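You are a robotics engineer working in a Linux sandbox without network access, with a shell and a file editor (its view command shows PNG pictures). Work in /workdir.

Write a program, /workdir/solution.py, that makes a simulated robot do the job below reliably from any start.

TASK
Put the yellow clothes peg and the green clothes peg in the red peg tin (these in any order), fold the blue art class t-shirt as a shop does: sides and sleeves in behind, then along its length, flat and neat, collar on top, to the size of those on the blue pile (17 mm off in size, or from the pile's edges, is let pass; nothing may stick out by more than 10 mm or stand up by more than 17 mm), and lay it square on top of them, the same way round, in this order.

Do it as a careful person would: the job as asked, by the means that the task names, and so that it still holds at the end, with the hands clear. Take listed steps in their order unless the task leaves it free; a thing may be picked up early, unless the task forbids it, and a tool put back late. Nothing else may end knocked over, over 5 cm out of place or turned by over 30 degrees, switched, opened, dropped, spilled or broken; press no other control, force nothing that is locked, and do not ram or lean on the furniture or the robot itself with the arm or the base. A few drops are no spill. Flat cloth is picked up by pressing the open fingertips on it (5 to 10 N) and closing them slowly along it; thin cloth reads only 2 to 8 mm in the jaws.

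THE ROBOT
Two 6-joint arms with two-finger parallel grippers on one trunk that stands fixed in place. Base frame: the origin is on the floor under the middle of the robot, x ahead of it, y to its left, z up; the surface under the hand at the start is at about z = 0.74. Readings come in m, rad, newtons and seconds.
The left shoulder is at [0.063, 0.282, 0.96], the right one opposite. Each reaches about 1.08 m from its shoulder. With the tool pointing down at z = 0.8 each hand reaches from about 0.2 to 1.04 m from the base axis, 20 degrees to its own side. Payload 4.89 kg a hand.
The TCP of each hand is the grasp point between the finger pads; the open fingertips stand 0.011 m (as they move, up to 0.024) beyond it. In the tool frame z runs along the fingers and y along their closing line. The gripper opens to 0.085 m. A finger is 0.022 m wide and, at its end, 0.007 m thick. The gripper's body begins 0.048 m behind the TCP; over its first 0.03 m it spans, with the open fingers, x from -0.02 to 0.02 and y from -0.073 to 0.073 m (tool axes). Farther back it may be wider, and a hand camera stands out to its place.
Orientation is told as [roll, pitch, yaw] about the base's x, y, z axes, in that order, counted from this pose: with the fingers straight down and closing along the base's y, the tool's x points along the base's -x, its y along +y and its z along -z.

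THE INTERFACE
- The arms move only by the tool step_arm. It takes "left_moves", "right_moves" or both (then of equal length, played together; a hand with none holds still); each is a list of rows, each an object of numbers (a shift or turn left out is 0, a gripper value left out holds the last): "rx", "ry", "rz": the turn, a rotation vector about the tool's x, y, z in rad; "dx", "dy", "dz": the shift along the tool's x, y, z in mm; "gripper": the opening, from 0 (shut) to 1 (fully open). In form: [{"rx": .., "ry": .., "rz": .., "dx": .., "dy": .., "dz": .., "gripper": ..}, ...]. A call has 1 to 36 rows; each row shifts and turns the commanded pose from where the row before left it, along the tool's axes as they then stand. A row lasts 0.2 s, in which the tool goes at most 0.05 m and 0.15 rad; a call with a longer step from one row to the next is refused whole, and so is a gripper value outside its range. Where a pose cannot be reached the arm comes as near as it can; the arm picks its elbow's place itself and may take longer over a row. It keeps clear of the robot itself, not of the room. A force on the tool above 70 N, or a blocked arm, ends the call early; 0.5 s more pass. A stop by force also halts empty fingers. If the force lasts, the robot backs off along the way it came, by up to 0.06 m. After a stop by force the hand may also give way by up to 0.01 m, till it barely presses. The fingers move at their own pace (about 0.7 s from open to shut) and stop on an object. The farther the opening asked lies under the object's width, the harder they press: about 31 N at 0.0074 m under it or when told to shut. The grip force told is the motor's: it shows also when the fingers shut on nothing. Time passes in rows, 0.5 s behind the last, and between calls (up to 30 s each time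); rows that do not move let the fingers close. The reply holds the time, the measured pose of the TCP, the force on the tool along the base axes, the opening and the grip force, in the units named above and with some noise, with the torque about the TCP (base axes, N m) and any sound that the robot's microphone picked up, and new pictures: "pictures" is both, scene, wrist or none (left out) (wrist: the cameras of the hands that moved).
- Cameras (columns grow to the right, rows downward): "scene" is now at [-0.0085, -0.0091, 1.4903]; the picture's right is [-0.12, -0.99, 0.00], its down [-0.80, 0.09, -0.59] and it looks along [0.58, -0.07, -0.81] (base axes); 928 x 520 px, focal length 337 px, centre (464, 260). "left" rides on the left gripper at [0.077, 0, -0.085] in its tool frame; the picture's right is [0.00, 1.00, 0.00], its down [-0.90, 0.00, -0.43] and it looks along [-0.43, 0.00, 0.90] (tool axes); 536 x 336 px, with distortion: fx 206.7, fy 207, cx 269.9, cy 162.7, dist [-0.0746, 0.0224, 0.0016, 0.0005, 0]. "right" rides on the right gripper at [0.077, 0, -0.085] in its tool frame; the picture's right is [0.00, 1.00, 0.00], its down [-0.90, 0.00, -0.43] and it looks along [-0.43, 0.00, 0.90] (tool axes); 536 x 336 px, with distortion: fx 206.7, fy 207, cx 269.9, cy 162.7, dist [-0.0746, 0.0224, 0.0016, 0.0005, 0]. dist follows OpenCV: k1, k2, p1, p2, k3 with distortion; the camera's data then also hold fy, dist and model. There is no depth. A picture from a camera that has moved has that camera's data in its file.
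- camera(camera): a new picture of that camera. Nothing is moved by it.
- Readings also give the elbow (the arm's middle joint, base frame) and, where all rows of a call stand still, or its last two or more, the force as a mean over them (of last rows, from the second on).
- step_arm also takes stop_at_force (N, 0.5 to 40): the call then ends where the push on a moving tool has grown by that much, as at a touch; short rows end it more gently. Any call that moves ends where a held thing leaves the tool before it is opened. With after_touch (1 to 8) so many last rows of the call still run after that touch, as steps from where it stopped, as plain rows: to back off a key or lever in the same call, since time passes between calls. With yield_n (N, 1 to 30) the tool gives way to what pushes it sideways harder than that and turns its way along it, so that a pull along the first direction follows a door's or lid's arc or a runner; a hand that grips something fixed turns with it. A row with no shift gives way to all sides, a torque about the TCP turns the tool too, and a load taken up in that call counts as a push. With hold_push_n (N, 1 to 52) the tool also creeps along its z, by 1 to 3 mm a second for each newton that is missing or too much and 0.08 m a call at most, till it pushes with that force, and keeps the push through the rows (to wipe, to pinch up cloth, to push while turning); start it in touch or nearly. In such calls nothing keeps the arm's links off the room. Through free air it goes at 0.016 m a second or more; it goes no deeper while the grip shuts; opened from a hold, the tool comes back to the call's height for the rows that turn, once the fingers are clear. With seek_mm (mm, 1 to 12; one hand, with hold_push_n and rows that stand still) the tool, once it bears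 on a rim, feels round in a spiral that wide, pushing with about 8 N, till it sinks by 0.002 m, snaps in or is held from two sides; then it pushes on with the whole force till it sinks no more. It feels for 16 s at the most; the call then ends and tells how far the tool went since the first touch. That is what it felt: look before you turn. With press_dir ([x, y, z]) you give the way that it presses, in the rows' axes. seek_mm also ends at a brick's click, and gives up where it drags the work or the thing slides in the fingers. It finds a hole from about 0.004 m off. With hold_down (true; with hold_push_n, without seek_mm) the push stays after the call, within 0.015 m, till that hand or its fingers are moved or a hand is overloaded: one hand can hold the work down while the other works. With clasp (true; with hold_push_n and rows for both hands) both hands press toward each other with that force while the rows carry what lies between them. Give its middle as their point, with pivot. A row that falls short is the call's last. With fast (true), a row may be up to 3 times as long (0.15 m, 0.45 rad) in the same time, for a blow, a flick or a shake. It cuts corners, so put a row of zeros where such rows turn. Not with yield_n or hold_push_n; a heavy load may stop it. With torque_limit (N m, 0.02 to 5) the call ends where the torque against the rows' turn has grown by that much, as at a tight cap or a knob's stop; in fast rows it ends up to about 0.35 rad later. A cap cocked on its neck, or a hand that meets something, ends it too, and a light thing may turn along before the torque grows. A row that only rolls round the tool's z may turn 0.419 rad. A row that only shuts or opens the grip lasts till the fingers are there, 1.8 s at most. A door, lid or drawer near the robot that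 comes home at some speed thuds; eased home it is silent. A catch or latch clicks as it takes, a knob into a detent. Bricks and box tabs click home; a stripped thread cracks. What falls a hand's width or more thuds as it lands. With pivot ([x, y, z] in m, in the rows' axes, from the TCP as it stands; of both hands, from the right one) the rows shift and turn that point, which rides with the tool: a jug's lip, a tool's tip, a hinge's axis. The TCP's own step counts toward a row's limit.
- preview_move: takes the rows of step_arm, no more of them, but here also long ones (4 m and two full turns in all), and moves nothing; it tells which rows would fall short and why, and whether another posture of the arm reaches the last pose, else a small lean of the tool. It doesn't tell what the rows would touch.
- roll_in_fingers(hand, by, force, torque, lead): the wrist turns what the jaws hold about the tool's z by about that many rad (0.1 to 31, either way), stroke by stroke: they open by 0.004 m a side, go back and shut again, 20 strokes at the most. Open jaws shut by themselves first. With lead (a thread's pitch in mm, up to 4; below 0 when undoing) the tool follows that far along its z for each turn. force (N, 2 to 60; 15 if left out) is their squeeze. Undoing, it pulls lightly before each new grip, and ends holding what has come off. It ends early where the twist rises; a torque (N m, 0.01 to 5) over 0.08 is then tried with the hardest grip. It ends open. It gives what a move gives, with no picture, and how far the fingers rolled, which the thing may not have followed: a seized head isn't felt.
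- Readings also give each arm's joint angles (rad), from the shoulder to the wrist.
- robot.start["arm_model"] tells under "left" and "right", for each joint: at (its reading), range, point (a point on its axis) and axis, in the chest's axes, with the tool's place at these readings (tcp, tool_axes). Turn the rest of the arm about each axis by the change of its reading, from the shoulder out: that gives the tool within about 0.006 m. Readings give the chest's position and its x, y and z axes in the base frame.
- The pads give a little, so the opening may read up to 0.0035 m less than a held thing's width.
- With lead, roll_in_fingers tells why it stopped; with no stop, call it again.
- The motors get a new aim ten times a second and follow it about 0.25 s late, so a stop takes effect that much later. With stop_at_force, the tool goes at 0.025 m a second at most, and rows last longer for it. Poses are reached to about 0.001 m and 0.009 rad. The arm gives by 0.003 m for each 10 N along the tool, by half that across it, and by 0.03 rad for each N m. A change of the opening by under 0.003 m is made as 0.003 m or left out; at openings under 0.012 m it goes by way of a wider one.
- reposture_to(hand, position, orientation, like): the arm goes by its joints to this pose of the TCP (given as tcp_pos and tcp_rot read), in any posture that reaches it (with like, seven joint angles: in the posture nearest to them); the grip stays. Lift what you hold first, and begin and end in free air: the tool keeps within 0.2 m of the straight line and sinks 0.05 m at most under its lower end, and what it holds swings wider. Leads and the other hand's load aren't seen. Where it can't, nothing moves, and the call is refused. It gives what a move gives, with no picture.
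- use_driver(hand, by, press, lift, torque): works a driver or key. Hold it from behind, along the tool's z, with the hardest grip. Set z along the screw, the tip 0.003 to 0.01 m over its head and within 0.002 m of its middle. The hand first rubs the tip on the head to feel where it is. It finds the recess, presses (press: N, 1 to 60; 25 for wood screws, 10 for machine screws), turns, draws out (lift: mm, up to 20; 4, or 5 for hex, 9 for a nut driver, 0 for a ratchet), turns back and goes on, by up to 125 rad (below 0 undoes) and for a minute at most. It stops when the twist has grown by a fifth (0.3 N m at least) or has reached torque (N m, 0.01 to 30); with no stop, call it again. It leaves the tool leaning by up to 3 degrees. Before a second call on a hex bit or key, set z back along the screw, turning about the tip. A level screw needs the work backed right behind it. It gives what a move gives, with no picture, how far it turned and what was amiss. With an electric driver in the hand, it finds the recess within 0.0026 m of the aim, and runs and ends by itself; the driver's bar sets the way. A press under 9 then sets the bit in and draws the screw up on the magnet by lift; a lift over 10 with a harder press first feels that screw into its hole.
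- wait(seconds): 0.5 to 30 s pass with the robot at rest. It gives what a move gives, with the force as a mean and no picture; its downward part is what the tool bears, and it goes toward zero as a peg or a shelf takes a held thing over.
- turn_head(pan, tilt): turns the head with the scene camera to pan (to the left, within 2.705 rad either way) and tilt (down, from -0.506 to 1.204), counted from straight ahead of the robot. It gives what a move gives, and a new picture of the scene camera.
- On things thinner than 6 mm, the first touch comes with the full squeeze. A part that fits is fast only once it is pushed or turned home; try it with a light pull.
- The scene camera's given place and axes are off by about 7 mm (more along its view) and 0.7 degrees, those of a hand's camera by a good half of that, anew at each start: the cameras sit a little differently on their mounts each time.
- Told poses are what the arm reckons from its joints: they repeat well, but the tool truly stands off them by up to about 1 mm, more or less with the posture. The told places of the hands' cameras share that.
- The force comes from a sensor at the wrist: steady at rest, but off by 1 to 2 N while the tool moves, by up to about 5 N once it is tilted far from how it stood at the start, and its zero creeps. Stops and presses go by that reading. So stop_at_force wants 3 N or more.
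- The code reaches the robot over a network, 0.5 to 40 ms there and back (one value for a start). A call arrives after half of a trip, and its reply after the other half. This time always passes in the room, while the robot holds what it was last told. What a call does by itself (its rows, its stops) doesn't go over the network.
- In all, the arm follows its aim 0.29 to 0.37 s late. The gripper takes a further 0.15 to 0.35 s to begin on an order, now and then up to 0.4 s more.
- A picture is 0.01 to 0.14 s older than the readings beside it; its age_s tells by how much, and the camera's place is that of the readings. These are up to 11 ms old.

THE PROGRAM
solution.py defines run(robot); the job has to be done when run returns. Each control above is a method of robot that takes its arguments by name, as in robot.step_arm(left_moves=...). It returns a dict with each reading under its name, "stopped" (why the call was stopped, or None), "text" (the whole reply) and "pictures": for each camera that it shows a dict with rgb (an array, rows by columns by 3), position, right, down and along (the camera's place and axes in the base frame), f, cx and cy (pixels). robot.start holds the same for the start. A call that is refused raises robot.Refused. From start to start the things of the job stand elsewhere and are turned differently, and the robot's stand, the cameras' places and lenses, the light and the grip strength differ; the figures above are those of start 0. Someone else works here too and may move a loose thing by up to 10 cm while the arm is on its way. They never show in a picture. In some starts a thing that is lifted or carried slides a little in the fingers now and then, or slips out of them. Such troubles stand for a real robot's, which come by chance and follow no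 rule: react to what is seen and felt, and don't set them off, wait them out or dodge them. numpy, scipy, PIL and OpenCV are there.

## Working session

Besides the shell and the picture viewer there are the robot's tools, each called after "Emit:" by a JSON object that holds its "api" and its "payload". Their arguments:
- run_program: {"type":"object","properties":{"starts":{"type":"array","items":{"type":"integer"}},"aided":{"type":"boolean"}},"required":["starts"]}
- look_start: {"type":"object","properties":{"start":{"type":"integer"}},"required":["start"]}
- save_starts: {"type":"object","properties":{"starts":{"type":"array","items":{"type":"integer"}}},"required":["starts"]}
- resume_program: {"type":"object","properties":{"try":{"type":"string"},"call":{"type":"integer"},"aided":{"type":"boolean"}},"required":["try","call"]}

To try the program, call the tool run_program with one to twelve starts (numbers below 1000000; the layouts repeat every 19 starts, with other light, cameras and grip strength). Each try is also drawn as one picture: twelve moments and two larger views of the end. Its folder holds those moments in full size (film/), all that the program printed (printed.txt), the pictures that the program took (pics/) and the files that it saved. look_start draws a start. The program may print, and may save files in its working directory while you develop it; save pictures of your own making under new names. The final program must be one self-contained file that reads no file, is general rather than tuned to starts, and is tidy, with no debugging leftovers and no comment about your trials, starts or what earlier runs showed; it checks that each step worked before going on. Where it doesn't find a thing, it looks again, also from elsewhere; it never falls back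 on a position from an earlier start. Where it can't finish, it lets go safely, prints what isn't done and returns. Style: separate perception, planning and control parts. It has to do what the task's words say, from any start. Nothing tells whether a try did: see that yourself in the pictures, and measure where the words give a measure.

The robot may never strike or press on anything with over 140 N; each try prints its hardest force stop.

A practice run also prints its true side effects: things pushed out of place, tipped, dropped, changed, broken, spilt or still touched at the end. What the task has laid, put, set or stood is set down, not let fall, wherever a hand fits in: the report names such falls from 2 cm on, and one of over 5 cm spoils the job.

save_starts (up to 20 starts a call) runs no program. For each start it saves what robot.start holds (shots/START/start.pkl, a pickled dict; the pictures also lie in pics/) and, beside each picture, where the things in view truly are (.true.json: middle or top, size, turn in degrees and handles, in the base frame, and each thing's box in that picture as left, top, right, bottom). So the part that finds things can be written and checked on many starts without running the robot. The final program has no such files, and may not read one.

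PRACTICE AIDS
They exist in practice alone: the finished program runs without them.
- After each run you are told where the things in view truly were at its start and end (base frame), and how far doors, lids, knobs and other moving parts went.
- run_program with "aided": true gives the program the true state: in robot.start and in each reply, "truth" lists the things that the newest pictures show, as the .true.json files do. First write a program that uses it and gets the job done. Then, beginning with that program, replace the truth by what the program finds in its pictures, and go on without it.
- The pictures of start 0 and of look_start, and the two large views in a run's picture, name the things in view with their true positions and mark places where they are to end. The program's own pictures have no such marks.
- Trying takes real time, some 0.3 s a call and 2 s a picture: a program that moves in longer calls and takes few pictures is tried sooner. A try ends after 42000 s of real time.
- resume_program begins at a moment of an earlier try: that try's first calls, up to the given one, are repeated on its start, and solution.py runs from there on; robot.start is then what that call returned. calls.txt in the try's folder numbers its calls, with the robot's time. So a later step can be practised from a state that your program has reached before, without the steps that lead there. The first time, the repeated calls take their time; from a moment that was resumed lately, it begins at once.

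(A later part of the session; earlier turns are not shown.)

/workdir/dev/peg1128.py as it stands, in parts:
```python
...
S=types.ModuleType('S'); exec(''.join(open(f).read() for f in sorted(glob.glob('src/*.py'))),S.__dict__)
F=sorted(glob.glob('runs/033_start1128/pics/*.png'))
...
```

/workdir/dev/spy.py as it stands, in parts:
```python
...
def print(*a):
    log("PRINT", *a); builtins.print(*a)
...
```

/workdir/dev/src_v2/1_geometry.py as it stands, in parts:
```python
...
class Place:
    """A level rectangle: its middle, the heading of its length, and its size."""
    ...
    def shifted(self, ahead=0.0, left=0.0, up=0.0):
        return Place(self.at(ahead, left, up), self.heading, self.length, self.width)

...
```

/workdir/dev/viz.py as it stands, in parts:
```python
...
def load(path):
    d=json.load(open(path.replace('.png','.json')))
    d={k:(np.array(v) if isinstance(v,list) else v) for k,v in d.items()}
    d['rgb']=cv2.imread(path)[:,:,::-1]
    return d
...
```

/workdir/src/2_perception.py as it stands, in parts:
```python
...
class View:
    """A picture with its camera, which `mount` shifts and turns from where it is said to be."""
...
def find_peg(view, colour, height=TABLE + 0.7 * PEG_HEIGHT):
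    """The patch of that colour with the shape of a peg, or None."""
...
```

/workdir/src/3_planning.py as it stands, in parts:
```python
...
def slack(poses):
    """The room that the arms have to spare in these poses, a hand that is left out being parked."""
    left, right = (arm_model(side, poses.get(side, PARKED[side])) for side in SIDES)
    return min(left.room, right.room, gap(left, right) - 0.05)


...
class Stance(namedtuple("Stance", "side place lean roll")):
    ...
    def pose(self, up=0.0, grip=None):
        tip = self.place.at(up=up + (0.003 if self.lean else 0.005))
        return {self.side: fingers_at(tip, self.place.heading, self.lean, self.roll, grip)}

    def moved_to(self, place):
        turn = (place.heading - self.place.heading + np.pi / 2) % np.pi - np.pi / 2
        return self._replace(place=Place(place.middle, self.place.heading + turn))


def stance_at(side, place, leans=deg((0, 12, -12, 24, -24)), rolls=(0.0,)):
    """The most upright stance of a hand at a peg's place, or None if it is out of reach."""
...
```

```bash
cd /workdir && cat src/4_control.py && cat src/2_perception.py
```

```text
# ======================================================================================
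# Control
# ======================================================================================

MOST_ROWS, CLOSING_STEPS = 36, 6
HOLDS_CLOTH, HOLDS_LAYERS, HOLDS_PEG = 0.0015, 0.0043, 0.007  # the least that the shut jaws then read


def rows_along(pose, path):
    """The rows of step_arm that lead from a pose through a path."""
    rows = []
    for goal in path:
        shift = 1000 * pose.axes.T @ (goal.tcp - pose.tcp)
        turn = Rotation.from_matrix(pose.axes.T @ goal.axes).as_rotvec()
        rows.append(dict(zip(("dx", "dy", "dz", "rx", "ry", "rz"), np.r_[shift, turn].tolist())))
        if goal.grip is not None:
            rows[-1]["gripper"] = float(min(goal.grip / WIDE_OPEN, 1.0))
        pose = goal
    return rows


class Arms:
    """The robot's two arms with their cameras."""

    def __init__(self, robot):
        self.robot, self.state = robot, robot.start
        self.mounts = {side: np.zeros(6) for side in SIDES}
        self.shut = set()

    def poses(self, sides=SIDES):
        return {side: Pose(np.array(self.state[f"{side}_tcp_pos"], float),
                           Rotation.from_euler("xyz", self.state[f"{side}_tcp_rot"]).as_matrix() @ FINGERS_DOWN)
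                for side in sides}

    def held(self, *sides):
        """The thickness of the thinnest thing that these hands hold."""
        return min(self.state[f"{side}_grip_width"] for side in sides)

    def send(self, rows, **options):
        self.state = self.robot.step_arm(**{f"{side}_moves": rows[side] for side in rows}, **options)
        for side in rows:
            for row in rows[side]:
                if "gripper" in row:
                    (self.shut.discard if row["gripper"] else self.shut.add)(side)

    def play(self, path, **options):
        """Run a path.  Tells whether it went to its end; a touch or a loss may stop it early."""
        for first in range(0, len(path), MOST_ROWS):
            part = path[first:first + MOST_ROWS]
            self.send({side: rows_along(pose, [poses[side] for poses in part])
                       for side, pose in self.poses(part[0]).items()}, **options)
            if self.state["stopped"]:
                return False
            if any(np.linalg.norm(pose.tcp - part[-1][side].tcp) > 0.015 for side, pose in self.poses(part[0]).items()):
                raise Trouble("an arm does not get where it should")
        return True

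    def follow(self, goals, step=0.047, **options):
        return self.play(interpolate(self.poses(), goals, step), **options)

    def move(self, goals, step=0.047):
        """Go through some goals, where nothing should stop the hands."""
        if not self.follow(goals, step):
            raise Trouble(f"the arms were stopped: {self.state['stopped']}")

    def travel(self, goal):
        """Go through free air to these poses, parking the hand that has none."""
        low = {side: raised({side: pose}, TABLE + 0.14 - pose.tcp[2])[side]
               for side, pose in self.poses().items() if pose.tcp[2] < TABLE + 0.13}
        if low:
            self.move([low])
        for path in route(self.poses(), {**PARKED, **goal}):
            if not self.play(path):
                raise Trouble(f"the arms were stopped: {self.state['stopped']}")

    def lower(self, goal):
        """Go down slowly until the goal or a touch; tells how far above the goal that ended."""
        self.follow([goal], 0.003, stop_at_force=4)
        return max(pose.tcp[2] - goal[side].tcp[2] for side, pose in self.poses(goal).items())

    def set_grip(self, opening, *sides):
        self.send({side: [{"gripper": float(opening / WIDE_OPEN)}, {}] for side in sides})

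    def pinch_cloth(self, opening):
        """Press both hands' open fingertips on the cloth and close them along it, step by step.

        Cloth that shifts between them may stop the closing early; it then goes on from there.
        Tells whether the fingers have shut."""
        steps = np.linspace(opening, 0.0135, CLOSING_STEPS)[1:]
        for _ in range(3):
            widths = [*steps[steps < self.held(*SIDES) - 0.003], 0.0]
            closing = [{"gripper": float(width / WIDE_OPEN)} for width in widths]
            self.send({side: [{}, {}, {}] for side in SIDES}, hold_push_n=7)
            self.send({side: closing for side in SIDES}, hold_push_n=7)
            if not self.state["stopped"]:
                return True
        return False

    def let_go(self):
        """Set down whatever is held, and take the hands away."""
        holding = [side for side in self.shut if self.held(side) > HOLDS_CLOTH]
        if holding:
            poses = self.poses(holding)
            self.lower(raised(poses, TABLE + FINGERTIP + 0.005 - min(pose.tcp[2] for pose in poses.values())))
            self.set_grip(0.035, *holding)
        self.travel({})

    def pause(self):
        self.state = self.robot.wait(seconds=0.5)

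    def view(self, side):
        self.pause()
        return View(self.robot.camera(camera=side)["pictures"][side], self.mounts[side])

    def look(self, side, target, yaw, distance, aside=0.0):
        self.travel({side: viewpoint(side, target, yaw, distance, aside)})
        return self.view(side)

    def lookouts(self):
        """Views of the whole table, one after another: the head's first, then the hands'."""
        self.travel({})
        for pan in (0.0, 0.4, -0.4):
            self.state = self.robot.turn_head(pan=pan, tilt=0.95)
            yield View(self.state["pictures"]["scene"])
        for ahead, left in itertools.product((0.55, 0.8), (0.0, 0.4, -0.4)):
            yield self.look("left" if left > 0 else "right", np.array([ahead, left, TABLE]), 0.0, 0.5)
# ======================================================================================
# Perception
# ======================================================================================

# Hue range (degrees) and least saturation of the colours that matter.
COLOURS = {"blue": (185, 230, 0.25), "yellow": (38, 65, 0.42), "green": (67, 120, 0.33), "red": (-20, 20, 0.45)}
WORK_AREA = Place((0.75, 0.0, TABLE), 0.0, 0.95, 1.5)
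CLOTH = 0.004
PEG_LENGTH, PEG_HEIGHT = 0.08, 0.016
TIN_LENGTH, TIN_WIDTH, TIN_HEIGHT, TIN_FLOOR = 0.12, 0.07, 0.035, 0.004

# Rough outlines (ahead, left) to search for; the true sizes are measured afterwards.
HALF_SHIRT = [(-0.22, 0.165), (0.04, 0.165), (0.03, 0.205), (0.125, 0.255), (0.19, 0.145), (0.22, 0.05)]
HALF_PILE = [(-0.115, 0.095), (0.115, 0.095)]


class Shirt(namedtuple("Shirt", "body sleeves")):
    """The open shirt: the place of its body, and how far its sleeves reach to each side."""

    def places(self):
        body = self.body
        return [body, Place(body.at(0.25 * body.length), body.heading, 0.45 * body.length, 2 * self.sleeves)]


class View:
    """A picture with its camera, which `mount` shifts and turns from where it is said to be."""

    def __init__(self, picture, mount=np.zeros(6)):
        told = np.array([picture[axis] for axis in ("right", "down", "along")], float).T
        self.picture = picture
        self.position = np.array(picture["position"], float) + told @ mount[:3]
        self.axes = told @ rotation(mount[3:])
        self.lens = np.array([[picture["f"], 0, picture["cx"]],
                              [0, picture.get("fy", picture["f"]), picture["cy"]],
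                              [0, 0, 1]], float)
        self.distortion = np.array(picture.get("dist", np.zeros(5)), float)
        self.rgb = np.asarray(picture["rgb"])

    def project(self, points):
        """Pixels of points; those that the camera cannot see land outside the picture."""
        x, y, z = np.moveaxis((points - self.position) @ self.axes, -1, 0)
        x, y = x / np.maximum(z, 1e-6), y / np.maximum(z, 1e-6)
        r2 = np.minimum(x * x + y * y, 9.0)
        k1, k2, p1, p2, k3 = self.distortion
        gain = 1 + r2 * (k1 + r2 * (k2 + r2 * k3))
        bent = np.stack([x * gain + 2 * p1 * x * y + p2 * (r2 + 2 * x * x),
                         y * gain + 2 * p2 * x * y + p1 * (r2 + 2 * y * y)], -1)
        return np.where((r2 < 9.0)[..., None], bent * self.lens.diagonal()[:2] + self.lens[:2, 2], -10.0)

    def lift(self, pixels, height):
        """The points at a given height that these pixels show."""
        flat = cv2.undistortPoints(np.asarray(pixels, float).reshape(-1, 1, 2), self.lens, self.distortion)[:, 0]
        rays = np.c_[flat, np.ones(len(flat))] @ self.axes.T
        return self.position + rays * ((height - self.position[2]) / rays[:, 2:])

    def sample(self, image, grid, outside=0.0):
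        pixels = self.project(grid).astype(np.float32)
        return cv2.remap(image.astype(np.float32), pixels, None, cv2.INTER_LINEAR, borderValue=outside)

    def mask(self, colour):
        low, high, least = COLOURS[colour]
        hue, saturation, value = cv2.split(cv2.cvtColor(self.rgb.astype(np.float32) / 255, cv2.COLOR_RGB2HSV))
        return ((hue - low) % 360 < high - low) & (saturation > least) & (value > 0.12)

    def unhidden(self, image):
        """A hand camera's image, not a number where the hand's own fingers may show."""
        rows, columns = np.indices(image.shape)
        below = rows - 0.53 * image.shape[0]
        fingers = (below > 0) & (abs(columns - self.lens[0, 2]) < 0.235 * image.shape[1] + below / 2)
        return np.where(fingers, np.nan, image)

    def grey(self):
        return self.unhidden(self.rgb.mean(axis=2))

    def blueness(self):
        red, blue = self.rgb[..., 0].astype(float), self.rgb[..., 2].astype(float)
        return self.unhidden((blue - red) / (blue + red + 20))


def chart(place, cell):
    """A grid of points over a place: rows run along its length, columns across."""
    ahead, left = (np.arange(-size / 2, size / 2, cell) for size in (place.length, place.width))
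    return place.at(ahead[:, None], left[None, :])


def patches(view, colour, height, cell=0.002):
    """The connected patches of a colour, each as its points and its area, largest first."""
    grid = chart(Place((*WORK_AREA.middle[:2], height), 0.0, WORK_AREA.length, WORK_AREA.width), cell)
    mask = (view.sample(view.mask(colour), grid) > 0.4).astype(np.uint8)
    mask = cv2.morphologyEx(mask, cv2.MORPH_CLOSE, np.ones((3, 3), np.uint8))
    count, labels, stats, _ = cv2.connectedComponentsWithStats(mask)
    order = sorted(range(1, count), key=lambda label: -stats[label, cv2.CC_STAT_AREA])[:8]
    return [(grid[labels == label], stats[label, cv2.CC_STAT_AREA] * cell ** 2) for label in order]


def bounds(points, heading):
    """The rectangle of that heading round some points."""
    first = Place(points[0], heading)
    ahead, left = first.local(points)
    middle = first.at((ahead.max() + ahead.min()) / 2, (left.max() + left.min()) / 2)
    return Place(middle, heading, np.ptp(ahead), np.ptp(left))


def find_peg(view, colour, height=TABLE + 0.7 * PEG_HEIGHT):
    """The patch of that colour with the shape of a peg, or None."""
    for points, area in patches(view, colour, height):
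        if area > 4e-4:
            peg = bounds(points, heading_of(np.linalg.eigh(np.cov(points[:, :2].T))[1][:, 1]))
            if 0.65 < peg.length / PEG_LENGTH < 1.45 and peg.width < 0.05:
                return peg
    return None


def peg_in_tin(view, colour, tin, cell=0.001):
    """The middle of what shows of a peg that lies wholly within the tin, or None."""
    grid = chart(Place((*tin.middle[:2], TABLE + PEG_HEIGHT), tin.heading, tin.length + 0.03, tin.width + 0.03), cell)
    mask = (view.sample(view.mask(colour), grid) > 0.5).astype(np.uint8)
    points = grid[cv2.morphologyEx(mask, cv2.MORPH_OPEN, np.ones((4, 4), np.uint8)) > 0]
    inside = tin.distance(points) < 0
    return points[inside].mean(0) if inside.sum() * cell ** 2 > 1.5e-4 and inside.mean() > 0.9 else None


def find_tin(view):
    """The rim of the red tin, or None.  What lies in it or before it may cut it into parts."""
    parts = [points for points, area in patches(view, "red", TABLE + TIN_HEIGHT) if area > 5e-4]
    if not parts:
        return None
    points = np.vstack([part for part in parts if np.linalg.norm(part.mean(0) - parts[0].mean(0)) < 0.07])
    _, (first, second), angle = cv2.minAreaRect(points[:, :2].astype(np.float32) * 1000)
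    tin = bounds(points, deg(angle if first > second else angle + 90))
    return tin if 0.8 < tin.length / TIN_LENGTH < 1.4 and 0.75 < tin.width / TIN_WIDTH < 1.7 else None


def tin_is_there(view, tin):
    """Whether the end of the tin that a hand above it can see is still in its place."""
    end = np.sign(tin.local(view.position)[0])
    along, across = end * np.linspace(0.025, 0.045, 5), np.linspace(-0.018, 0.018, 5)

    def red_share(margin, up):
        points = np.array([tin.at(along, tin.width / 2 + margin), tin.at(along, -tin.width / 2 - margin),
                           tin.at(end * (tin.length / 2 + 1.6 * margin), across, up)])
        return (view.sample(view.mask("red"), points) > 0.5).mean(axis=1)

    return red_share(-0.007, 0.0).min() > 0.5 and red_share(0.007, -TIN_HEIGHT).max() < 0.5


def match_outline(mask, grid, half_outline, cell):
    """Where a symmetric outline fits a charted mask best, with its polygon there, or None."""
    half = np.array(half_outline)
    outline = np.vstack([half, half[::-1] * (1, -1)])
    reach = int(np.linalg.norm(outline, axis=1).max() / cell) + 6
    padded = np.pad(mask.astype(np.float32), reach)
    best = (0.7, None)
    for heading in deg(np.arange(-42, 43, 3)):
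        corners = Place((0, 0, 0), heading).at(*outline.T)[:, 1::-1] / cell + reach
        shape = cv2.fillPoly(np.zeros((2 * reach + 1,) * 2, np.float32), [corners.round().astype(np.int32)], 1.0)
        border = cv2.dilate(shape, np.ones((9, 9), np.uint8)) - shape
        scores = cv2.matchTemplate(padded, (shape - border) / shape.sum(), cv2.TM_CCORR)
        if scores.max() > best[0]:
            spot = grid[np.unravel_index(scores.argmax(), scores.shape)]
            best = (scores.max(), Place(spot, heading, np.ptp(half[:, 0]), 2 * half[0, 1]))
    return best[1] and (best[1], best[1].at(*outline.T))


def find_shirts(view, area=WORK_AREA, cell=0.005):
    """Roughly where the open shirt and the pile lie; None for one that does not show."""
    grid = chart(area, cell)
    mask = (view.sample(view.mask("blue"), grid) > 0.5).astype(np.uint8)
    mask = cv2.morphologyEx(mask, cv2.MORPH_CLOSE, np.ones((3, 3), np.uint8))
    cv2.drawContours(mask, cv2.findContours(mask, cv2.RETR_EXTERNAL, cv2.CHAIN_APPROX_SIMPLE)[0], -1, 1, -1)
    shirt = match_outline(mask, grid, HALF_SHIRT, cell)
    if shirt:
        cv2.fillPoly(mask, [((shirt[1] - grid[0, 0])[:, 1::-1] / cell).round().astype(np.int32)], 0)
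    pile = match_outline(mask, grid, HALF_PILE, cell)
    if pile:
        top = view.lift(view.project(pile[0].middle), TABLE + 0.025)[0]
        pile = Place(top, pile[0].heading, pile[0].length, pile[0].width)
    return shirt and shirt[0], pile


def edge_points(views, guesses, outward, search):
    """Where blue cloth gives way to the table, looking outward from within `search` of guesses."""
    cell, span = 0.001, 5
    steps = np.arange(-search - span * cell, search + span * cell, cell)
    found = []
    for view in views:
        profiles = view.sample(view.blueness(), guesses[:, None] + steps[:, None] * outward, np.nan)
        for guess, profile in zip(guesses, profiles):
            means = np.convolve(profile, np.ones(span) / span, "valid")
            inner, outer = means[:-span], means[span:]
            drop = np.where((inner > 0.17) & (outer < 0.6 * inner) & (outer > -0.15), inner - outer, 0.0)
            if drop.max() > 0.1:
                peak = np.flatnonzero(drop > 0.7 * drop.max())
                peak = peak[peak < peak[0] + 2 * span]
                found.append(guess + (np.average(steps[peak + span], weights=drop[peak]) - cell / 2) * outward)
    return np.array(found).reshape(-1, 3)


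def measure_cloth(views, guess, search, sides_until=0.38):
    """The rectangle of a cloth with its collar ahead, from its near edge and sides, or None.

    The sides count up to `sides_until` of the length beyond the middle."""
    place = guess
    for search in (search, 0.018):
        along = np.linspace(-0.42, sides_until, 20) * place.length
        across = np.linspace(-0.38, 0.38, 20) * place.width
        edges = (edge_points(views, place.at(-place.length / 2, across), -place.ahead, search),
                 edge_points(views, place.at(along, place.width / 2), place.left, search),
                 edge_points(views, place.at(along, -place.width / 2), -place.left, search))
        if min(map(len, edges)) < 6:
            return None

        def offsets(heading):
            trial = Place(place.middle, heading)
            return trial.local(edges[0])[0], trial.local(edges[1])[1], trial.local(edges[2])[1]

        def scatter(heading):
            return sum(np.minimum(abs(part - np.median(part)), 0.008).sum() for part in offsets(heading))

        heading = min(place.heading + deg(np.arange(-9, 9, 0.2)), key=scatter)
        near, left, right = map(np.median, offsets(heading))
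        middle = Place(place.middle, heading).at(near + place.length / 2, (left + right) / 2)
        place = Place(middle, heading, place.length, left - right)
    collar = edge_points(views, place.at(place.length / 2, np.linspace(-0.075, 0.075, 50)), place.ahead, 0.035)
    if len(collar) < 15:
        return None
    length = np.percentile(place.local(collar)[0], 97) + place.length / 2
    return Place(place.at((length - place.length) / 2), place.heading, length, place.width)


def measure_shirt(views, guess):
    """The open shirt's body and the span of its sleeves, or None."""
    body = measure_cloth(views, guess, 0.07, sides_until=0.02)
    if body is None:
        return None
    along = np.linspace(0.17, 0.32, 30) * body.length
    cuffs = np.vstack([edge_points(views, body.at(along, sign * 0.74 * body.width), sign * body.left, 0.035)
                       for sign in (1, -1)])
    if len(cuffs) < 10:
        return None
    return Shirt(body, np.percentile(abs(body.local(cuffs)[1]), 96))


def shirt_is_there(view, body):
    """Whether the left corner of the shirt's hem is still in its place."""
    hem = edge_points([view], body.at(-body.length / 2, np.linspace(-0.2, 0.45, 20) * body.width), -body.ahead, 0.008)
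    side = edge_points([view], body.at(np.linspace(-0.48, -0.3, 20) * body.length, body.width / 2), body.left, 0.008)
    return min(len(hem), len(side)) >= 6


def measure_height(views, place):
    """The height at which two views of a patterned top agree best."""
    def likeness(height):
        grid = chart(Place((*place.middle[:2], height), place.heading, 0.11, 0.11), 0.0015)
        first, second = (view.sample(view.grey(), grid, np.nan) for view in views)
        seen = np.isfinite(first + second)
        return np.corrcoef(first[seen], second[seen])[0, 1] if seen.mean() > 0.5 else -1.0

    return max(np.arange(TABLE + 0.01, TABLE + 0.12, 0.001), key=likeness)


def measure_pile(views, guess):
    """The top of the pile from two views, or None.

    Its folds are rounded, so the outline that shows lies below the print and a little within
    the full size, and the collar stands a little above the print."""
    guess = find_shirts(views[0], Place((*guess.middle[:2], TABLE), 0.0, 0.42, 0.42))[1] or guess
    level = measure_height(views, guess)
    pile = measure_cloth(views, guess.shifted(up=level - 0.009 - guess.middle[2]), 0.035)
    return pile and Place((*pile.middle[:2], level + 0.006), pile.heading, pile.length + 0.007, pile.width + 0.008)


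def table_edge(view, pile, cell=0.002):
    """A spot on the table just within its near edge, before the pile; the pile if no edge shows."""
    grid = chart(Place((pile.rim()[:, 0].min() - 0.05, pile.middle[1], TABLE), 0.0, 0.14, 0.3), cell)
    brightness = np.median(view.sample(view.rgb.mean(axis=2), grid), axis=1)
    rise = brightness[4:] - brightness[:-4]
    return Place(grid[rise.argmax() + 2].mean(0)).shifted(0.015) if rise.max() > 0.3 * brightness.max() else pile


def trace_outline(view, pile):
    """Points round the edge of the shirt that has been laid on the pile."""
    top, run = pile.shifted(up=3 * CLOTH), np.linspace(-0.41, 0.41, 24)
    edges = []
    for sign in (1, -1):
        edges += [edge_points([view], top.at(run * top.length, sign * top.width / 2), sign * top.left, 0.04),
                  edge_points([view], top.at(sign * top.length / 2, run * top.width), sign * top.ahead, 0.04)]
    return np.vstack(edges)


def misfit(outline, pile):
    """The greatest distance between an edge of the pile and that of an outline."""
    if len(outline) < 40:
        return np.inf
    reach = np.array(pile.local(outline))
    return abs(np.array([reach.max(axis=1), -reach.min(axis=1)]) - (pile.length / 2, pile.width / 2)).max()


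def track_pattern(views, place, cell=0.001, patch=9, search=16):
    """The pixels in each view of marks on a level pattern that all the views show."""
    grid = chart(place, cell)
    charts = [np.nan_to_num(view.sample(view.grey(), grid, np.nan)) for view in views]
    wide = patch + search
    shown = np.pad(np.all(np.array(charts) > 0, axis=0)[1:-1, 1:-1], 1).astype(np.uint8)
    inner = cv2.erode(shown, np.ones((2 * wide + 1,) * 2, np.uint8))
    marks = cv2.goodFeaturesToTrack(charts[0], 80, 0.03, 8, mask=inner, blockSize=5)
    tracks = []
    for column, row in [] if marks is None else marks[:, 0].astype(int):
        template = charts[0][row - patch:row + patch + 1, column - patch:column + patch + 1]
        track = []
        for view, image in zip(views, charts):
            scores = cv2.matchTemplate(image[row - wide:row + wide + 1, column - wide:column + wide + 1],
                                       template, cv2.TM_CCOEFF_NORMED)
            weights = np.maximum(scores - scores.max() + 0.08, 0)
            cells = np.argwhere(weights > 0)
            if scores.max() > 0.8 and np.ptp(cells, axis=0).max() < 8:
                ahead, left = (np.average(cells, axis=0, weights=weights[weights > 0]) - search) * cell
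                track.append(view.project(grid[row, column] + ahead * place.ahead + left * place.left))
        if len(track) == len(views):
            tracks.append(track)
    return np.array(tracks)


def calibrate(pictures, pattern):
    """The offset of a hand camera on its mount that makes its pictures of a pattern agree."""
    tracks = track_pattern([View(picture) for picture in pictures], pattern)
    if len(tracks) < 10:
        return np.zeros(6)
    usual = np.array([0.004] * 3 + [0.006] * 3)

    def disagreement(scaled):
        points = np.array([View(picture, scaled * usual).lift(tracks[:, index], pattern.middle[2])
                           for index, picture in enumerate(pictures)])
        return np.r_[(points - points.mean(0))[..., :2].ravel() / 0.0006, scaled]

    scaled = least_squares(disagreement, np.zeros(6), loss="soft_l1").x
    return scaled * usual if abs(scaled).max() < 4 else np.zeros(6)
```

```bash
cd /workdir && cat dev/dry.py dev/mc.py dev/peg1128.py dev/rep5.py dev/edit.py; ls runs | tail -15
```

```text
import sys,pickle,json,time,types
import numpy as np
from scipy.spatial.transform import Rotation as Rot
import glob
S=types.ModuleType('S'); exec(''.join(open(f).read() for f in sorted(glob.glob('src/*.py'))),S.__dict__)
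V=lambda *a:np.array(a,float)
exec(open('dev/layouts.py').read()); L=layouts()
class Refused(Exception): pass
class Fake:
    Refused=Refused
    def __init__(s,n,jit=None):
        s.start=pickle.load(open(f'shots/{n}/start.pkl','rb')); s.L=l=L[n%19]
        s.P={k:S.Pose(np.array(s.start[k+'_tcp_pos']),Rot.from_euler('xyz',s.start[k+'_tcp_rot']).as_matrix()@S.FINGERS_DOWN) for k in S.SIDES}
        s.pegs={c:S.Place(l[c][0],l[c][1],0.08,0.021) for c in S.PEGS}; s.w=dict(left=.085,right=.085); s.hold={}; s.t=0; s.n=0; s.pics=0; s.out=[]; s.calls=[]
        s.tin=S.Place(V(*l['tin'][:2],0.775),-np.pi/2,.12,.07)
        if jit is not None:
            r=np.random.default_rng(jit)
            for p in s.pegs.values(): p.middle[:2]+=r.uniform([-0.06,0],[0.07,0.07]); p.__init__(p.middle,r.uniform(-3,3),.08,.021)
    def state(s):
        d=dict(s.start,text='',clock=s.t,stopped=None)
        for h in S.SIDES:
            d[h+'_tcp_pos']=s.P[h].tcp.tolist(); d[h+'_tcp_rot']=Rot.from_matrix(s.P[h].axes@S.FINGERS_DOWN).as_euler('xyz').tolist(); d[h+'_grip_width']=s.w[h]
        return d
    def step_arm(s,left_moves=None,right_moves=None,**k):
        M=dict(left=left_moves,right=right_moves); n=len(left_moves or right_moves); m=9; assert 1<=n<=36; path=[]
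        for i in range(n):
            for h in S.SIDES:
                if M[h]:
                    w=M[h][i]; p,R,_=s.P[h]; d=np.array([w.get(a,0) for a in('dx','dy','dz')])/1000; r=np.array([w.get(a,0) for a in('rx','ry','rz')])
                    assert np.linalg.norm(d)<0.0495 and np.linalg.norm(r)<0.145,(d,r)
                    s.P[h]=S.Pose(p+R@d,R@Rot.from_rotvec(r).as_matrix()); tip=s.P[h].tcp+0.024*s.P[h].axes[:,2]
                    if h in s.hold: s.pegs[s.hold[h]]=S.Place(tip,S.heading_of(s.P[h].axes[:,0]),.08,.021)
                    if 'gripper' in w:
                        s.w[h]=w['gripper']*.085; s.hold.pop(h,None)
                        if w['gripper']==0:
                            s.w[h]=0.006
                            for c,pg in s.pegs.items():
                                if np.linalg.norm(pg.middle-tip)<0.02: s.hold[h]=c; s.w[h]=0.015
            m=min(m,S.slack(s.P)); path.append(dict(s.P))
        s.n+=1; s.t+=0.2*n+0.5; s.calls.append(path)
        if m<0.0: s.out.append(f'call {s.n} {sys._getframe(4).f_code.co_name}/{sys._getframe(5).f_code.co_name} {m:.3f}')
        return s.state()
    def wait(s,seconds): s.t+=seconds; return s.state()
    def camera(s,camera): s.pics+=1; return s.state()
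    def turn_head(s,**k): s.pics+=1; return s.state()
def dry(n,jit=None,verbose=True):
    f=Fake(n,jit); l=f.L; f.info=info={}
    body=S.Place(l['hem']+0.224*S.direction(l['h0'])+0.004*S.UP,l['h0'],.448,.332); pile=S.Place(l['pile'],l['hp'],.229,.189)
    S.find_shirts=lambda v:(body,pile); S.measure_shirt=lambda v,g:S.Shirt(body,.256); S.measure_pile=lambda v,g:pile
    S.find_tin=lambda v:f.tin; S.find_peg=lambda v,c,h=0:f.pegs[c]; S.calibrate=lambda p,q:np.zeros(6)
    S.peg_in_tin=lambda v,c,t:(f.pegs[c].middle if t.distance(f.pegs[c].middle)<0 else None)
    S.tin_is_there=S.shirt_is_there=lambda *a:True; S.measure_height=lambda v,p:0.8; S.table_edge=lambda v,p:S.Place((l['tin'][0]-0.37,p.middle[1],0.74))
    def mc(v,g,s): info['strip']=(g.middle[:2].round(2).tolist(),round(np.degrees(g.heading))); return g
    S.trace_outline=lambda v,p:S.Place(p.middle,p.heading,p.length,p.width+0.02).rim(12)
    S.measure_cloth=mc; S.print=lambda *a:info.setdefault('end',a[0][:70])
    if not hasattr(S,'rs'): S.rs=S.relay_stance
    def rs(*a):
        r=S.rs(*a); info.setdefault('relay',[]).append(r.place.middle[:2].round(2).tolist()); return r
    S.relay_stance=rs
    t=time.time(); S.run(f)
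    if verbose: print(n,'t=%.0f calls %d pics %d cpu %.0f'%(f.t,f.n,f.pics,time.time()-t),info,f.out)
    return f
if __name__=='__main__':
    for n in (map(int,sys.argv[1:]) if len(sys.argv)>1 else range(19)): dry(n)
# usage: mc.py COUNT seed tin_x...   dry runs on recombined layouts
import sys; sys.path.insert(0,'dev')
import dry as D, numpy as np, time
S=D.S; base=list(D.L)
def sample(r,xs):
    while True:
        t=np.array([r.choice(xs),r.choice([-0.245,-0.295,-0.345,-0.395,-0.445]),0.744]); a,b=base[r.integers(19)],base[r.integers(19)]
        mv=lambda p,l:np.r_[(p-l['tin']+t)[:2]+r.uniform(-0.006,0.006,2),p[2]]
        l=dict(tin=t,hem=mv(a['hem'],a),h0=a['h0']+r.uniform(-.03,.03),pile=mv(b['pile'],b),hp=b['hp'],**{c:(mv(a[c][0],a),r.uniform(-3,3)) for c in S.PEGS})
        sh=S.Shirt(S.Place(l['hem']+0.224*S.direction(l['h0']),l['h0'],.448,.332),.256); pile=S.Place(l['pile'],l['hp'],.229,.189)
        if min(p.distance(pile.rim(8)).min() for p in sh.places())>0.025: return l
if __name__=='__main__':
    r=np.random.default_rng(int(sys.argv[2])); xs=[float(x) for x in sys.argv[3:]]; bad=0
    for k in range(int(sys.argv[1])):
        D.L[0]=l=sample(r,xs); t=time.time(); f=D.dry(0,verbose=False); ok=f.info['end'].startswith('Done'); worst=min([float(o.split()[-1]) for o in f.out],default=0)
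        if not ok or worst<-0.008:
            bad+=1; print(k,'tin',l['tin'][:2],'hem',l['hem'][:2].round(3),'pile',l['pile'][:2].round(3),round(np.degrees(l['hp'])),f.info,f.out,'cpu %.0f'%(time.time()-t),flush=True)
    print('bad',bad,'of',sys.argv[1])
import sys,glob,types; sys.path.insert(0,'dev')
from viz import *
S=types.ModuleType('S'); exec(''.join(open(f).read() for f in sorted(glob.glob('src/*.py'))),S.__dict__)
F=sorted(glob.glob('runs/033_start1128/pics/*.png'))
for f in F[16:26]:
    v=S.View(load(f)); out=[]
    for c in S.PEGS:
        p=S.find_peg(v,c); out.append((c,p and (p.middle[:2].round(3).tolist(),round(np.degrees(p.heading)),round(float(p.length),3),round(float(p.width),3))))
    print(f[-13:],out)
# usage: rep5.py RUN "start:x,y,yaw ..."  -> view/a.png, measures from the program's own last pictures
import sys,glob,types,re; sys.path.insert(0,'dev')
from viz import *
S=types.ModuleType('S'); exec(''.join(open(f).read() for f in sorted(glob.glob('src/*.py'))),S.__dict__)
run=sys.argv[1]; ims=[]
for item in sys.argv[2].split():
    n,v=item.split(':'); x,y,yaw=map(float,v.split(','))
    d=f'runs/{run}_start{n}'; R=sorted(glob.glob(d+'/pics/*_right.png'))[1:]
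    sc=[f for f in sorted(glob.glob(d+'/pics/*_scene.png'))][1]
    body=S.find_shirts(S.View(load(sc)))[0]
    mount=S.calibrate([load(f) for f in R[:3]],S.Place(body.at(0.08,up=S.CLOTH),body.heading,0.2,0.24))
    pile=S.Place((x,y,0.782),np.radians(yaw+90),0.229,0.189)
    mid,a,b=[S.View(load(f),mount) for f in R[-3:]]
    o=S.trace_outline(mid,pile); A,B=pile.local(o)
    # patchwise stereo heights
    H=[]
    hs=np.arange(0.785,0.835,0.001)
    for pa in np.arange(-0.085,0.07,0.02):
        for pb in np.arange(-0.06,0.061,0.02):
            sc_=[]
            for h in hs:
                g=S.chart(S.Place((*pile.at(pa,pb)[:2],h),pile.heading,0.03,0.03),0.001)
                f,s=(v.sample(v.rgb.mean(2),g,np.nan) for v in (a,b))
                sc_.append((np.corrcoef(f.ravel(),s.ravel())[0,1],f.std()))
            sc_=np.array(sc_); k=sc_[:,0].argmax()
            if len(sys.argv)>3: print('%3.0f%s'%(1000*(hs[k]-.782),'(%.2f,%2d)'%(sc_[k,0],(sc_[:,0]>sc_[k,0]-0.02).sum())),end='\n' if pb>0.05 else ' ')
            if sc_[k,0]>0.9 and sc_[k,1]>10 and (sc_[:,0]>sc_[k,0]-0.02).sum()<=12: H.append(hs[k])
    H=np.array(H)
    print(n,'edges-pile mm near %+.0f far %+.0f left %+.0f right %+.0f | size %+.0f %+.0f | print over pile top: med %.0f max %.0f (n=%d)'%(
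      *(1000*np.array([-A.min()-.1145,A.max()-.1145,B.max()-.0945,-B.min()-.0945,np.ptp(A)-.229,np.ptp(B)-.189,np.median(H)-.782,H.max()-.782])),len(H)))
    top=pile.shifted(up=0.012); T=[]
    for sign,stations in ((-1,np.arange(-0.06,0.061,0.02)),):
        for b0 in stations:
            L=[]
            for v in (a,mid,b):
                e=S.edge_points([v],top.at(sign*top.length/2,b0+np.linspace(-0.008,0.008,9)),sign*top.ahead,0.03)
                if len(e): L.append((np.median(top.local(e)[0]),top.local(v.position)[0],v.position[2]-top.middle[2]))
            if len(L)==3:
                L=np.array(L); k=(L[:,0]-L[:,1])/L[:,2]   # seen = true + rise*k
                rise,true=np.polyfit(k,L[:,0],1); T.append((sign*true-.1145,rise+0.012))
    T=np.array(T); print('     triangulated near edge beyond the pile: mean %+.1f max %+.1f at height %.0f'%(1000*T[:,0].mean(),1000*T[:,0].max(),1000*T[:,1].mean()))
    g=pile.at(np.arange(.15,-.15,-.0008)[:,None],np.arange(.14,-.14,-.0008)[None,:],0.013)
    im=np.ascontiguousarray(mid.sample(mid.rgb[:,:,::-1],g).astype(np.uint8))
    f=lambda a,b:(int((0.14-b)/0.0008),int((0.15-a)/0.0008))
    cv2.rectangle(im,f(0.1145,0.0945),f(-0.1145,-0.0945),(0,255,255),1); cv2.putText(im,n,(3,14),0,0.45,(0,0,255),1)
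    ims.append(im)
n=min(len(ims),4)
while len(ims)%n: ims.append(np.zeros_like(ims[0]))
cv2.imwrite('view/a.png',np.vstack([np.hstack(ims[i:i+n]) for i in range(0,len(ims),n)]))
def sub(p,pairs):
    s=open(p).read()
    for a,b in pairs:
        if isinstance(a,tuple):
            i=s.index(a[0]); j=len(s) if a[1]=='\0' else s.index(a[1],i); s=s[:i]+b+s[j:]
        else:
            assert s.count(a)==1,(a,s.count(a)); s=s.replace(a,b)
    open(p,'w').write(s)
032_start1111
032_start1112
032_start1113
033_start1114
033_start1115
033_start1116
033_start1117
033_start1118
033_start1119
033_start1120
033_start1128
033_start1129
033_start1130
033_start1140
033_start1145
```

```bash
cd /workdir && export OMP_NUM_THREADS=1 && cat > dev/t1128.py <<'E'
exec(open('dev/peg1128.py').read().split('for f in F')[0])
for i,f in enumerate(F[8:24]):
    v=S.View(load(f)); p=S.find_peg(v,'yellow')
    print(f[-13:],p and (p.middle.round(3).tolist(),round(np.degrees(p.heading)),round(float(p.length),3),round(float(p.width),3)))
sc=[f for f in F if f.endswith('scene.png')]
p=S.find_peg(S.View(load(sc[3])),'yellow'); p=p.shifted(up=S.TABLE-p.middle[2]); print(p.middle,np.degrees(p.heading))
st=S.stance_at('right',p); print('lean',np.degrees(st.lean),[round(float(S.slack(st.pose(u))),4) for u in (0,0.03,0.1)])
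for q in ((0.668,0.309),(0.677,0.308)):
    pl=S.Place((*q,S.TABLE),p.heading); s2=st.moved_to(pl); print(q,[round(float(S.slack(s2.pose(u))),4) for u in (0,0.03,0.1)], (lambda s:s and np.degrees(s.lean))(S.stance_at('right',pl)))
E
python dev/t1128.py; cat dev/layouts.py
```

```text
020_right.png None
023_right.png ([0.679, 0.306, 0.751], 171, 0.084, 0.034)
/027_left.png ([0.679, 0.305, 0.751], 171, 0.085, 0.028)
031_right.png ([0.67, 0.311, 0.751], 172, 0.081, 0.034)
034_scene.png ([0.655, 0.287, 0.751], 172, 0.081, 0.024)
037_right.png None
041_right.png None
044_scene.png ([0.655, 0.287, 0.751], 172, 0.081, 0.024)
047_right.png None
050_scene.png ([0.655, 0.287, 0.751], 172, 0.081, 0.024)
052_scene.png ([0.656, 0.288, 0.751], 172, 0.081, 0.026)
056_right.png ([0.668, 0.309, 0.751], 173, 0.084, 0.023)
059_right.png None
062_scene.png ([0.656, 0.288, 0.751], 172, 0.081, 0.026)
064_scene.png ([0.655, 0.287, 0.751], 173, 0.08, 0.025)
068_right.png ([0.668, 0.309, 0.751], 174, 0.084, 0.022)
[0.65546476 0.28742824 0.74      ] 172.27958611248002
lean 12.000000000000002 [0.0293, 0.0275, 0.0189]
(0.668, 0.309) [0.0043, 0.0025, -0.0058] 24.000000000000004
(0.677, 0.308) [-0.0004, -0.0022, -0.0105] 24.000000000000004
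import json
def layouts():
    out=[]
    for s in range(19):
        things={}
        for c in ['scene','left','right']:
            for th in json.load(open(f'shots/{s}/pics/000_{c}.true.json'))['things']:
                things[(th['name'],tuple(th.get('centre',th.get('top'))))]=th
        d={}
        for th in things.values():
            if 'own_corners' in th:
                oc=np.array(th['own_corners']); d['hem']=(oc[0]+oc[1])/2; d['hem'][2]=0.74; d['h0']=np.arctan2(*(np.array(th['neck'])-d['hem'])[[1,0]])
            elif th['name'].startswith('folded') and th['centre'][2]>0.76:
                d['pile']=V(*th['centre'][:2],0.782); d['hp']=np.radians(th['yaw']+90)
            elif th['name']=='peg tin': d['tin']=V(*th['top'])
            elif 'peg' in th['name'] and 'clothes' in th['name']: d[th['name'].split()[0]]=(V(*th['centre']),np.radians(th['yaw']))
        out.append(d)
    return out
```

```bash
cd /workdir && export OMP_NUM_THREADS=1 && python dev/rep5.py 033 "1114:0.494,-0.232,-100 1115:0.618,-0.23,-86 1116:0.54,-0.374,-87 1117:0.549,-0.477,-92 1118:0.641,-0.369,-74 1119:0.658,-0.315,-86 1120:0.641,-0.238,-105 1129:0.691,-0.342,-75 1130:0.68,-0.21,-82 1140:0.494,-0.389,-82 1145:0.58,-0.187,-97"; for d in runs/033_*; do echo $d $(grep -c turn_head $d/calls.txt) $(cat $d/printed.txt | head -2); done
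```

```text
1114 edges-pile mm near +8 far -1 left -0 right +3 | size +6 +2 | print over pile top: med 25 max 30 (n=35)
     triangulated near edge beyond the pile: mean +4.0 max +8.0 at height 15
1115 edges-pile mm near +6 far -2 left -2 right +4 | size +4 +1 | print over pile top: med 21 max 29 (n=37)
     triangulated near edge beyond the pile: mean +1.0 max +4.3 at height 22
1116 edges-pile mm near +2 far +1 left -6 right +2 | size +2 -4 | print over pile top: med 21 max 29 (n=28)
     triangulated near edge beyond the pile: mean -1.7 max +1.5 at height 13
1117 edges-pile mm near +3 far -1 left -7 right -0 | size +1 -7 | print over pile top: med 22 max 32 (n=42)
     triangulated near edge beyond the pile: mean -1.0 max +2.5 at height 15
1118 edges-pile mm near +2 far +2 left -1 right +0 | size +3 -1 | print over pile top: med 21 max 29 (n=37)
     triangulated near edge beyond the pile: mean -1.6 max +1.1 at height 14
1119 edges-pile mm near +1 far +4 left +3 right -5 | size +5 -3 | print over pile top: med 23 max 29 (n=37)
     triangulated near edge beyond the pile: mean -1.7 max -1.2 at height 16
1120 edges-pile mm near +0 far +2 left -8 right +3 | size +2 -5 | print over pile top: med 21 max 27 (n=39)
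     triangulated near edge beyond the pile: mean -1.9 max -0.5 at height 14
1129 edges-pile mm near +4 far +6 left +0 right -5 | size +10 -5 | print over pile top: med 22 max 30 (n=38)
     triangulated near edge beyond the pile: mean +1.9 max +4.0 at height 12
1130 edges-pile mm near +5 far +4 left +2 right -5 | size +9 -3 | print over pile top: med 26 max 32 (n=37)
     triangulated near edge beyond the pile: mean +3.2 max +5.5 at height 9
1140 edges-pile mm near +3 far +1 left -1 right -0 | size +4 -2 | print over pile top: med 21 max 30 (n=33)
     triangulated near edge beyond the pile: mean -0.9 max +1.0 at height 17
1145 edges-pile mm near +5 far +5 left -3 right +4 | size +10 +1 | print over pile top: med 25 max 36 (n=37)
     triangulated near edge beyond the pile: mean -1.0 max +3.7 at height 18
runs/033_start1114 6 Done: the pegs are in the tin and the t-shirt lies folded on the pile.
runs/033_start1115 6 Done: the pegs are in the tin and the t-shirt lies folded on the pile.
runs/033_start1116 6 Done: the pegs are in the tin and the t-shirt lies folded on the pile.
runs/033_start1117 6 Done: the pegs are in the tin and the t-shirt lies folded on the pile.
runs/033_start1118 6 Done: the pegs are in the tin and the t-shirt lies folded on the pile.
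runs/033_start1119 6 Done: the pegs are in the tin and the t-shirt lies folded on the pile.
runs/033_start1120 6 Done: the pegs are in the tin and the t-shirt lies folded on the pile.
runs/033_start1128 23 Stopped, as the pegs cannot be got into the tin. Not done: put the pegs in the tin; fold the t-shirt and lay it on the pile.
runs/033_start1129 6 Done: the pegs are in the tin and the t-shirt lies folded on the pile.
runs/033_start1130 6 Done: the pegs are in the tin and the t-shirt lies folded on the pile.
runs/033_start1140 6 Done: the pegs are in the tin and the t-shirt lies folded on the pile.
runs/033_start1145 6 Done: the pegs are in the tin and the t-shirt lies folded on the pile.
```

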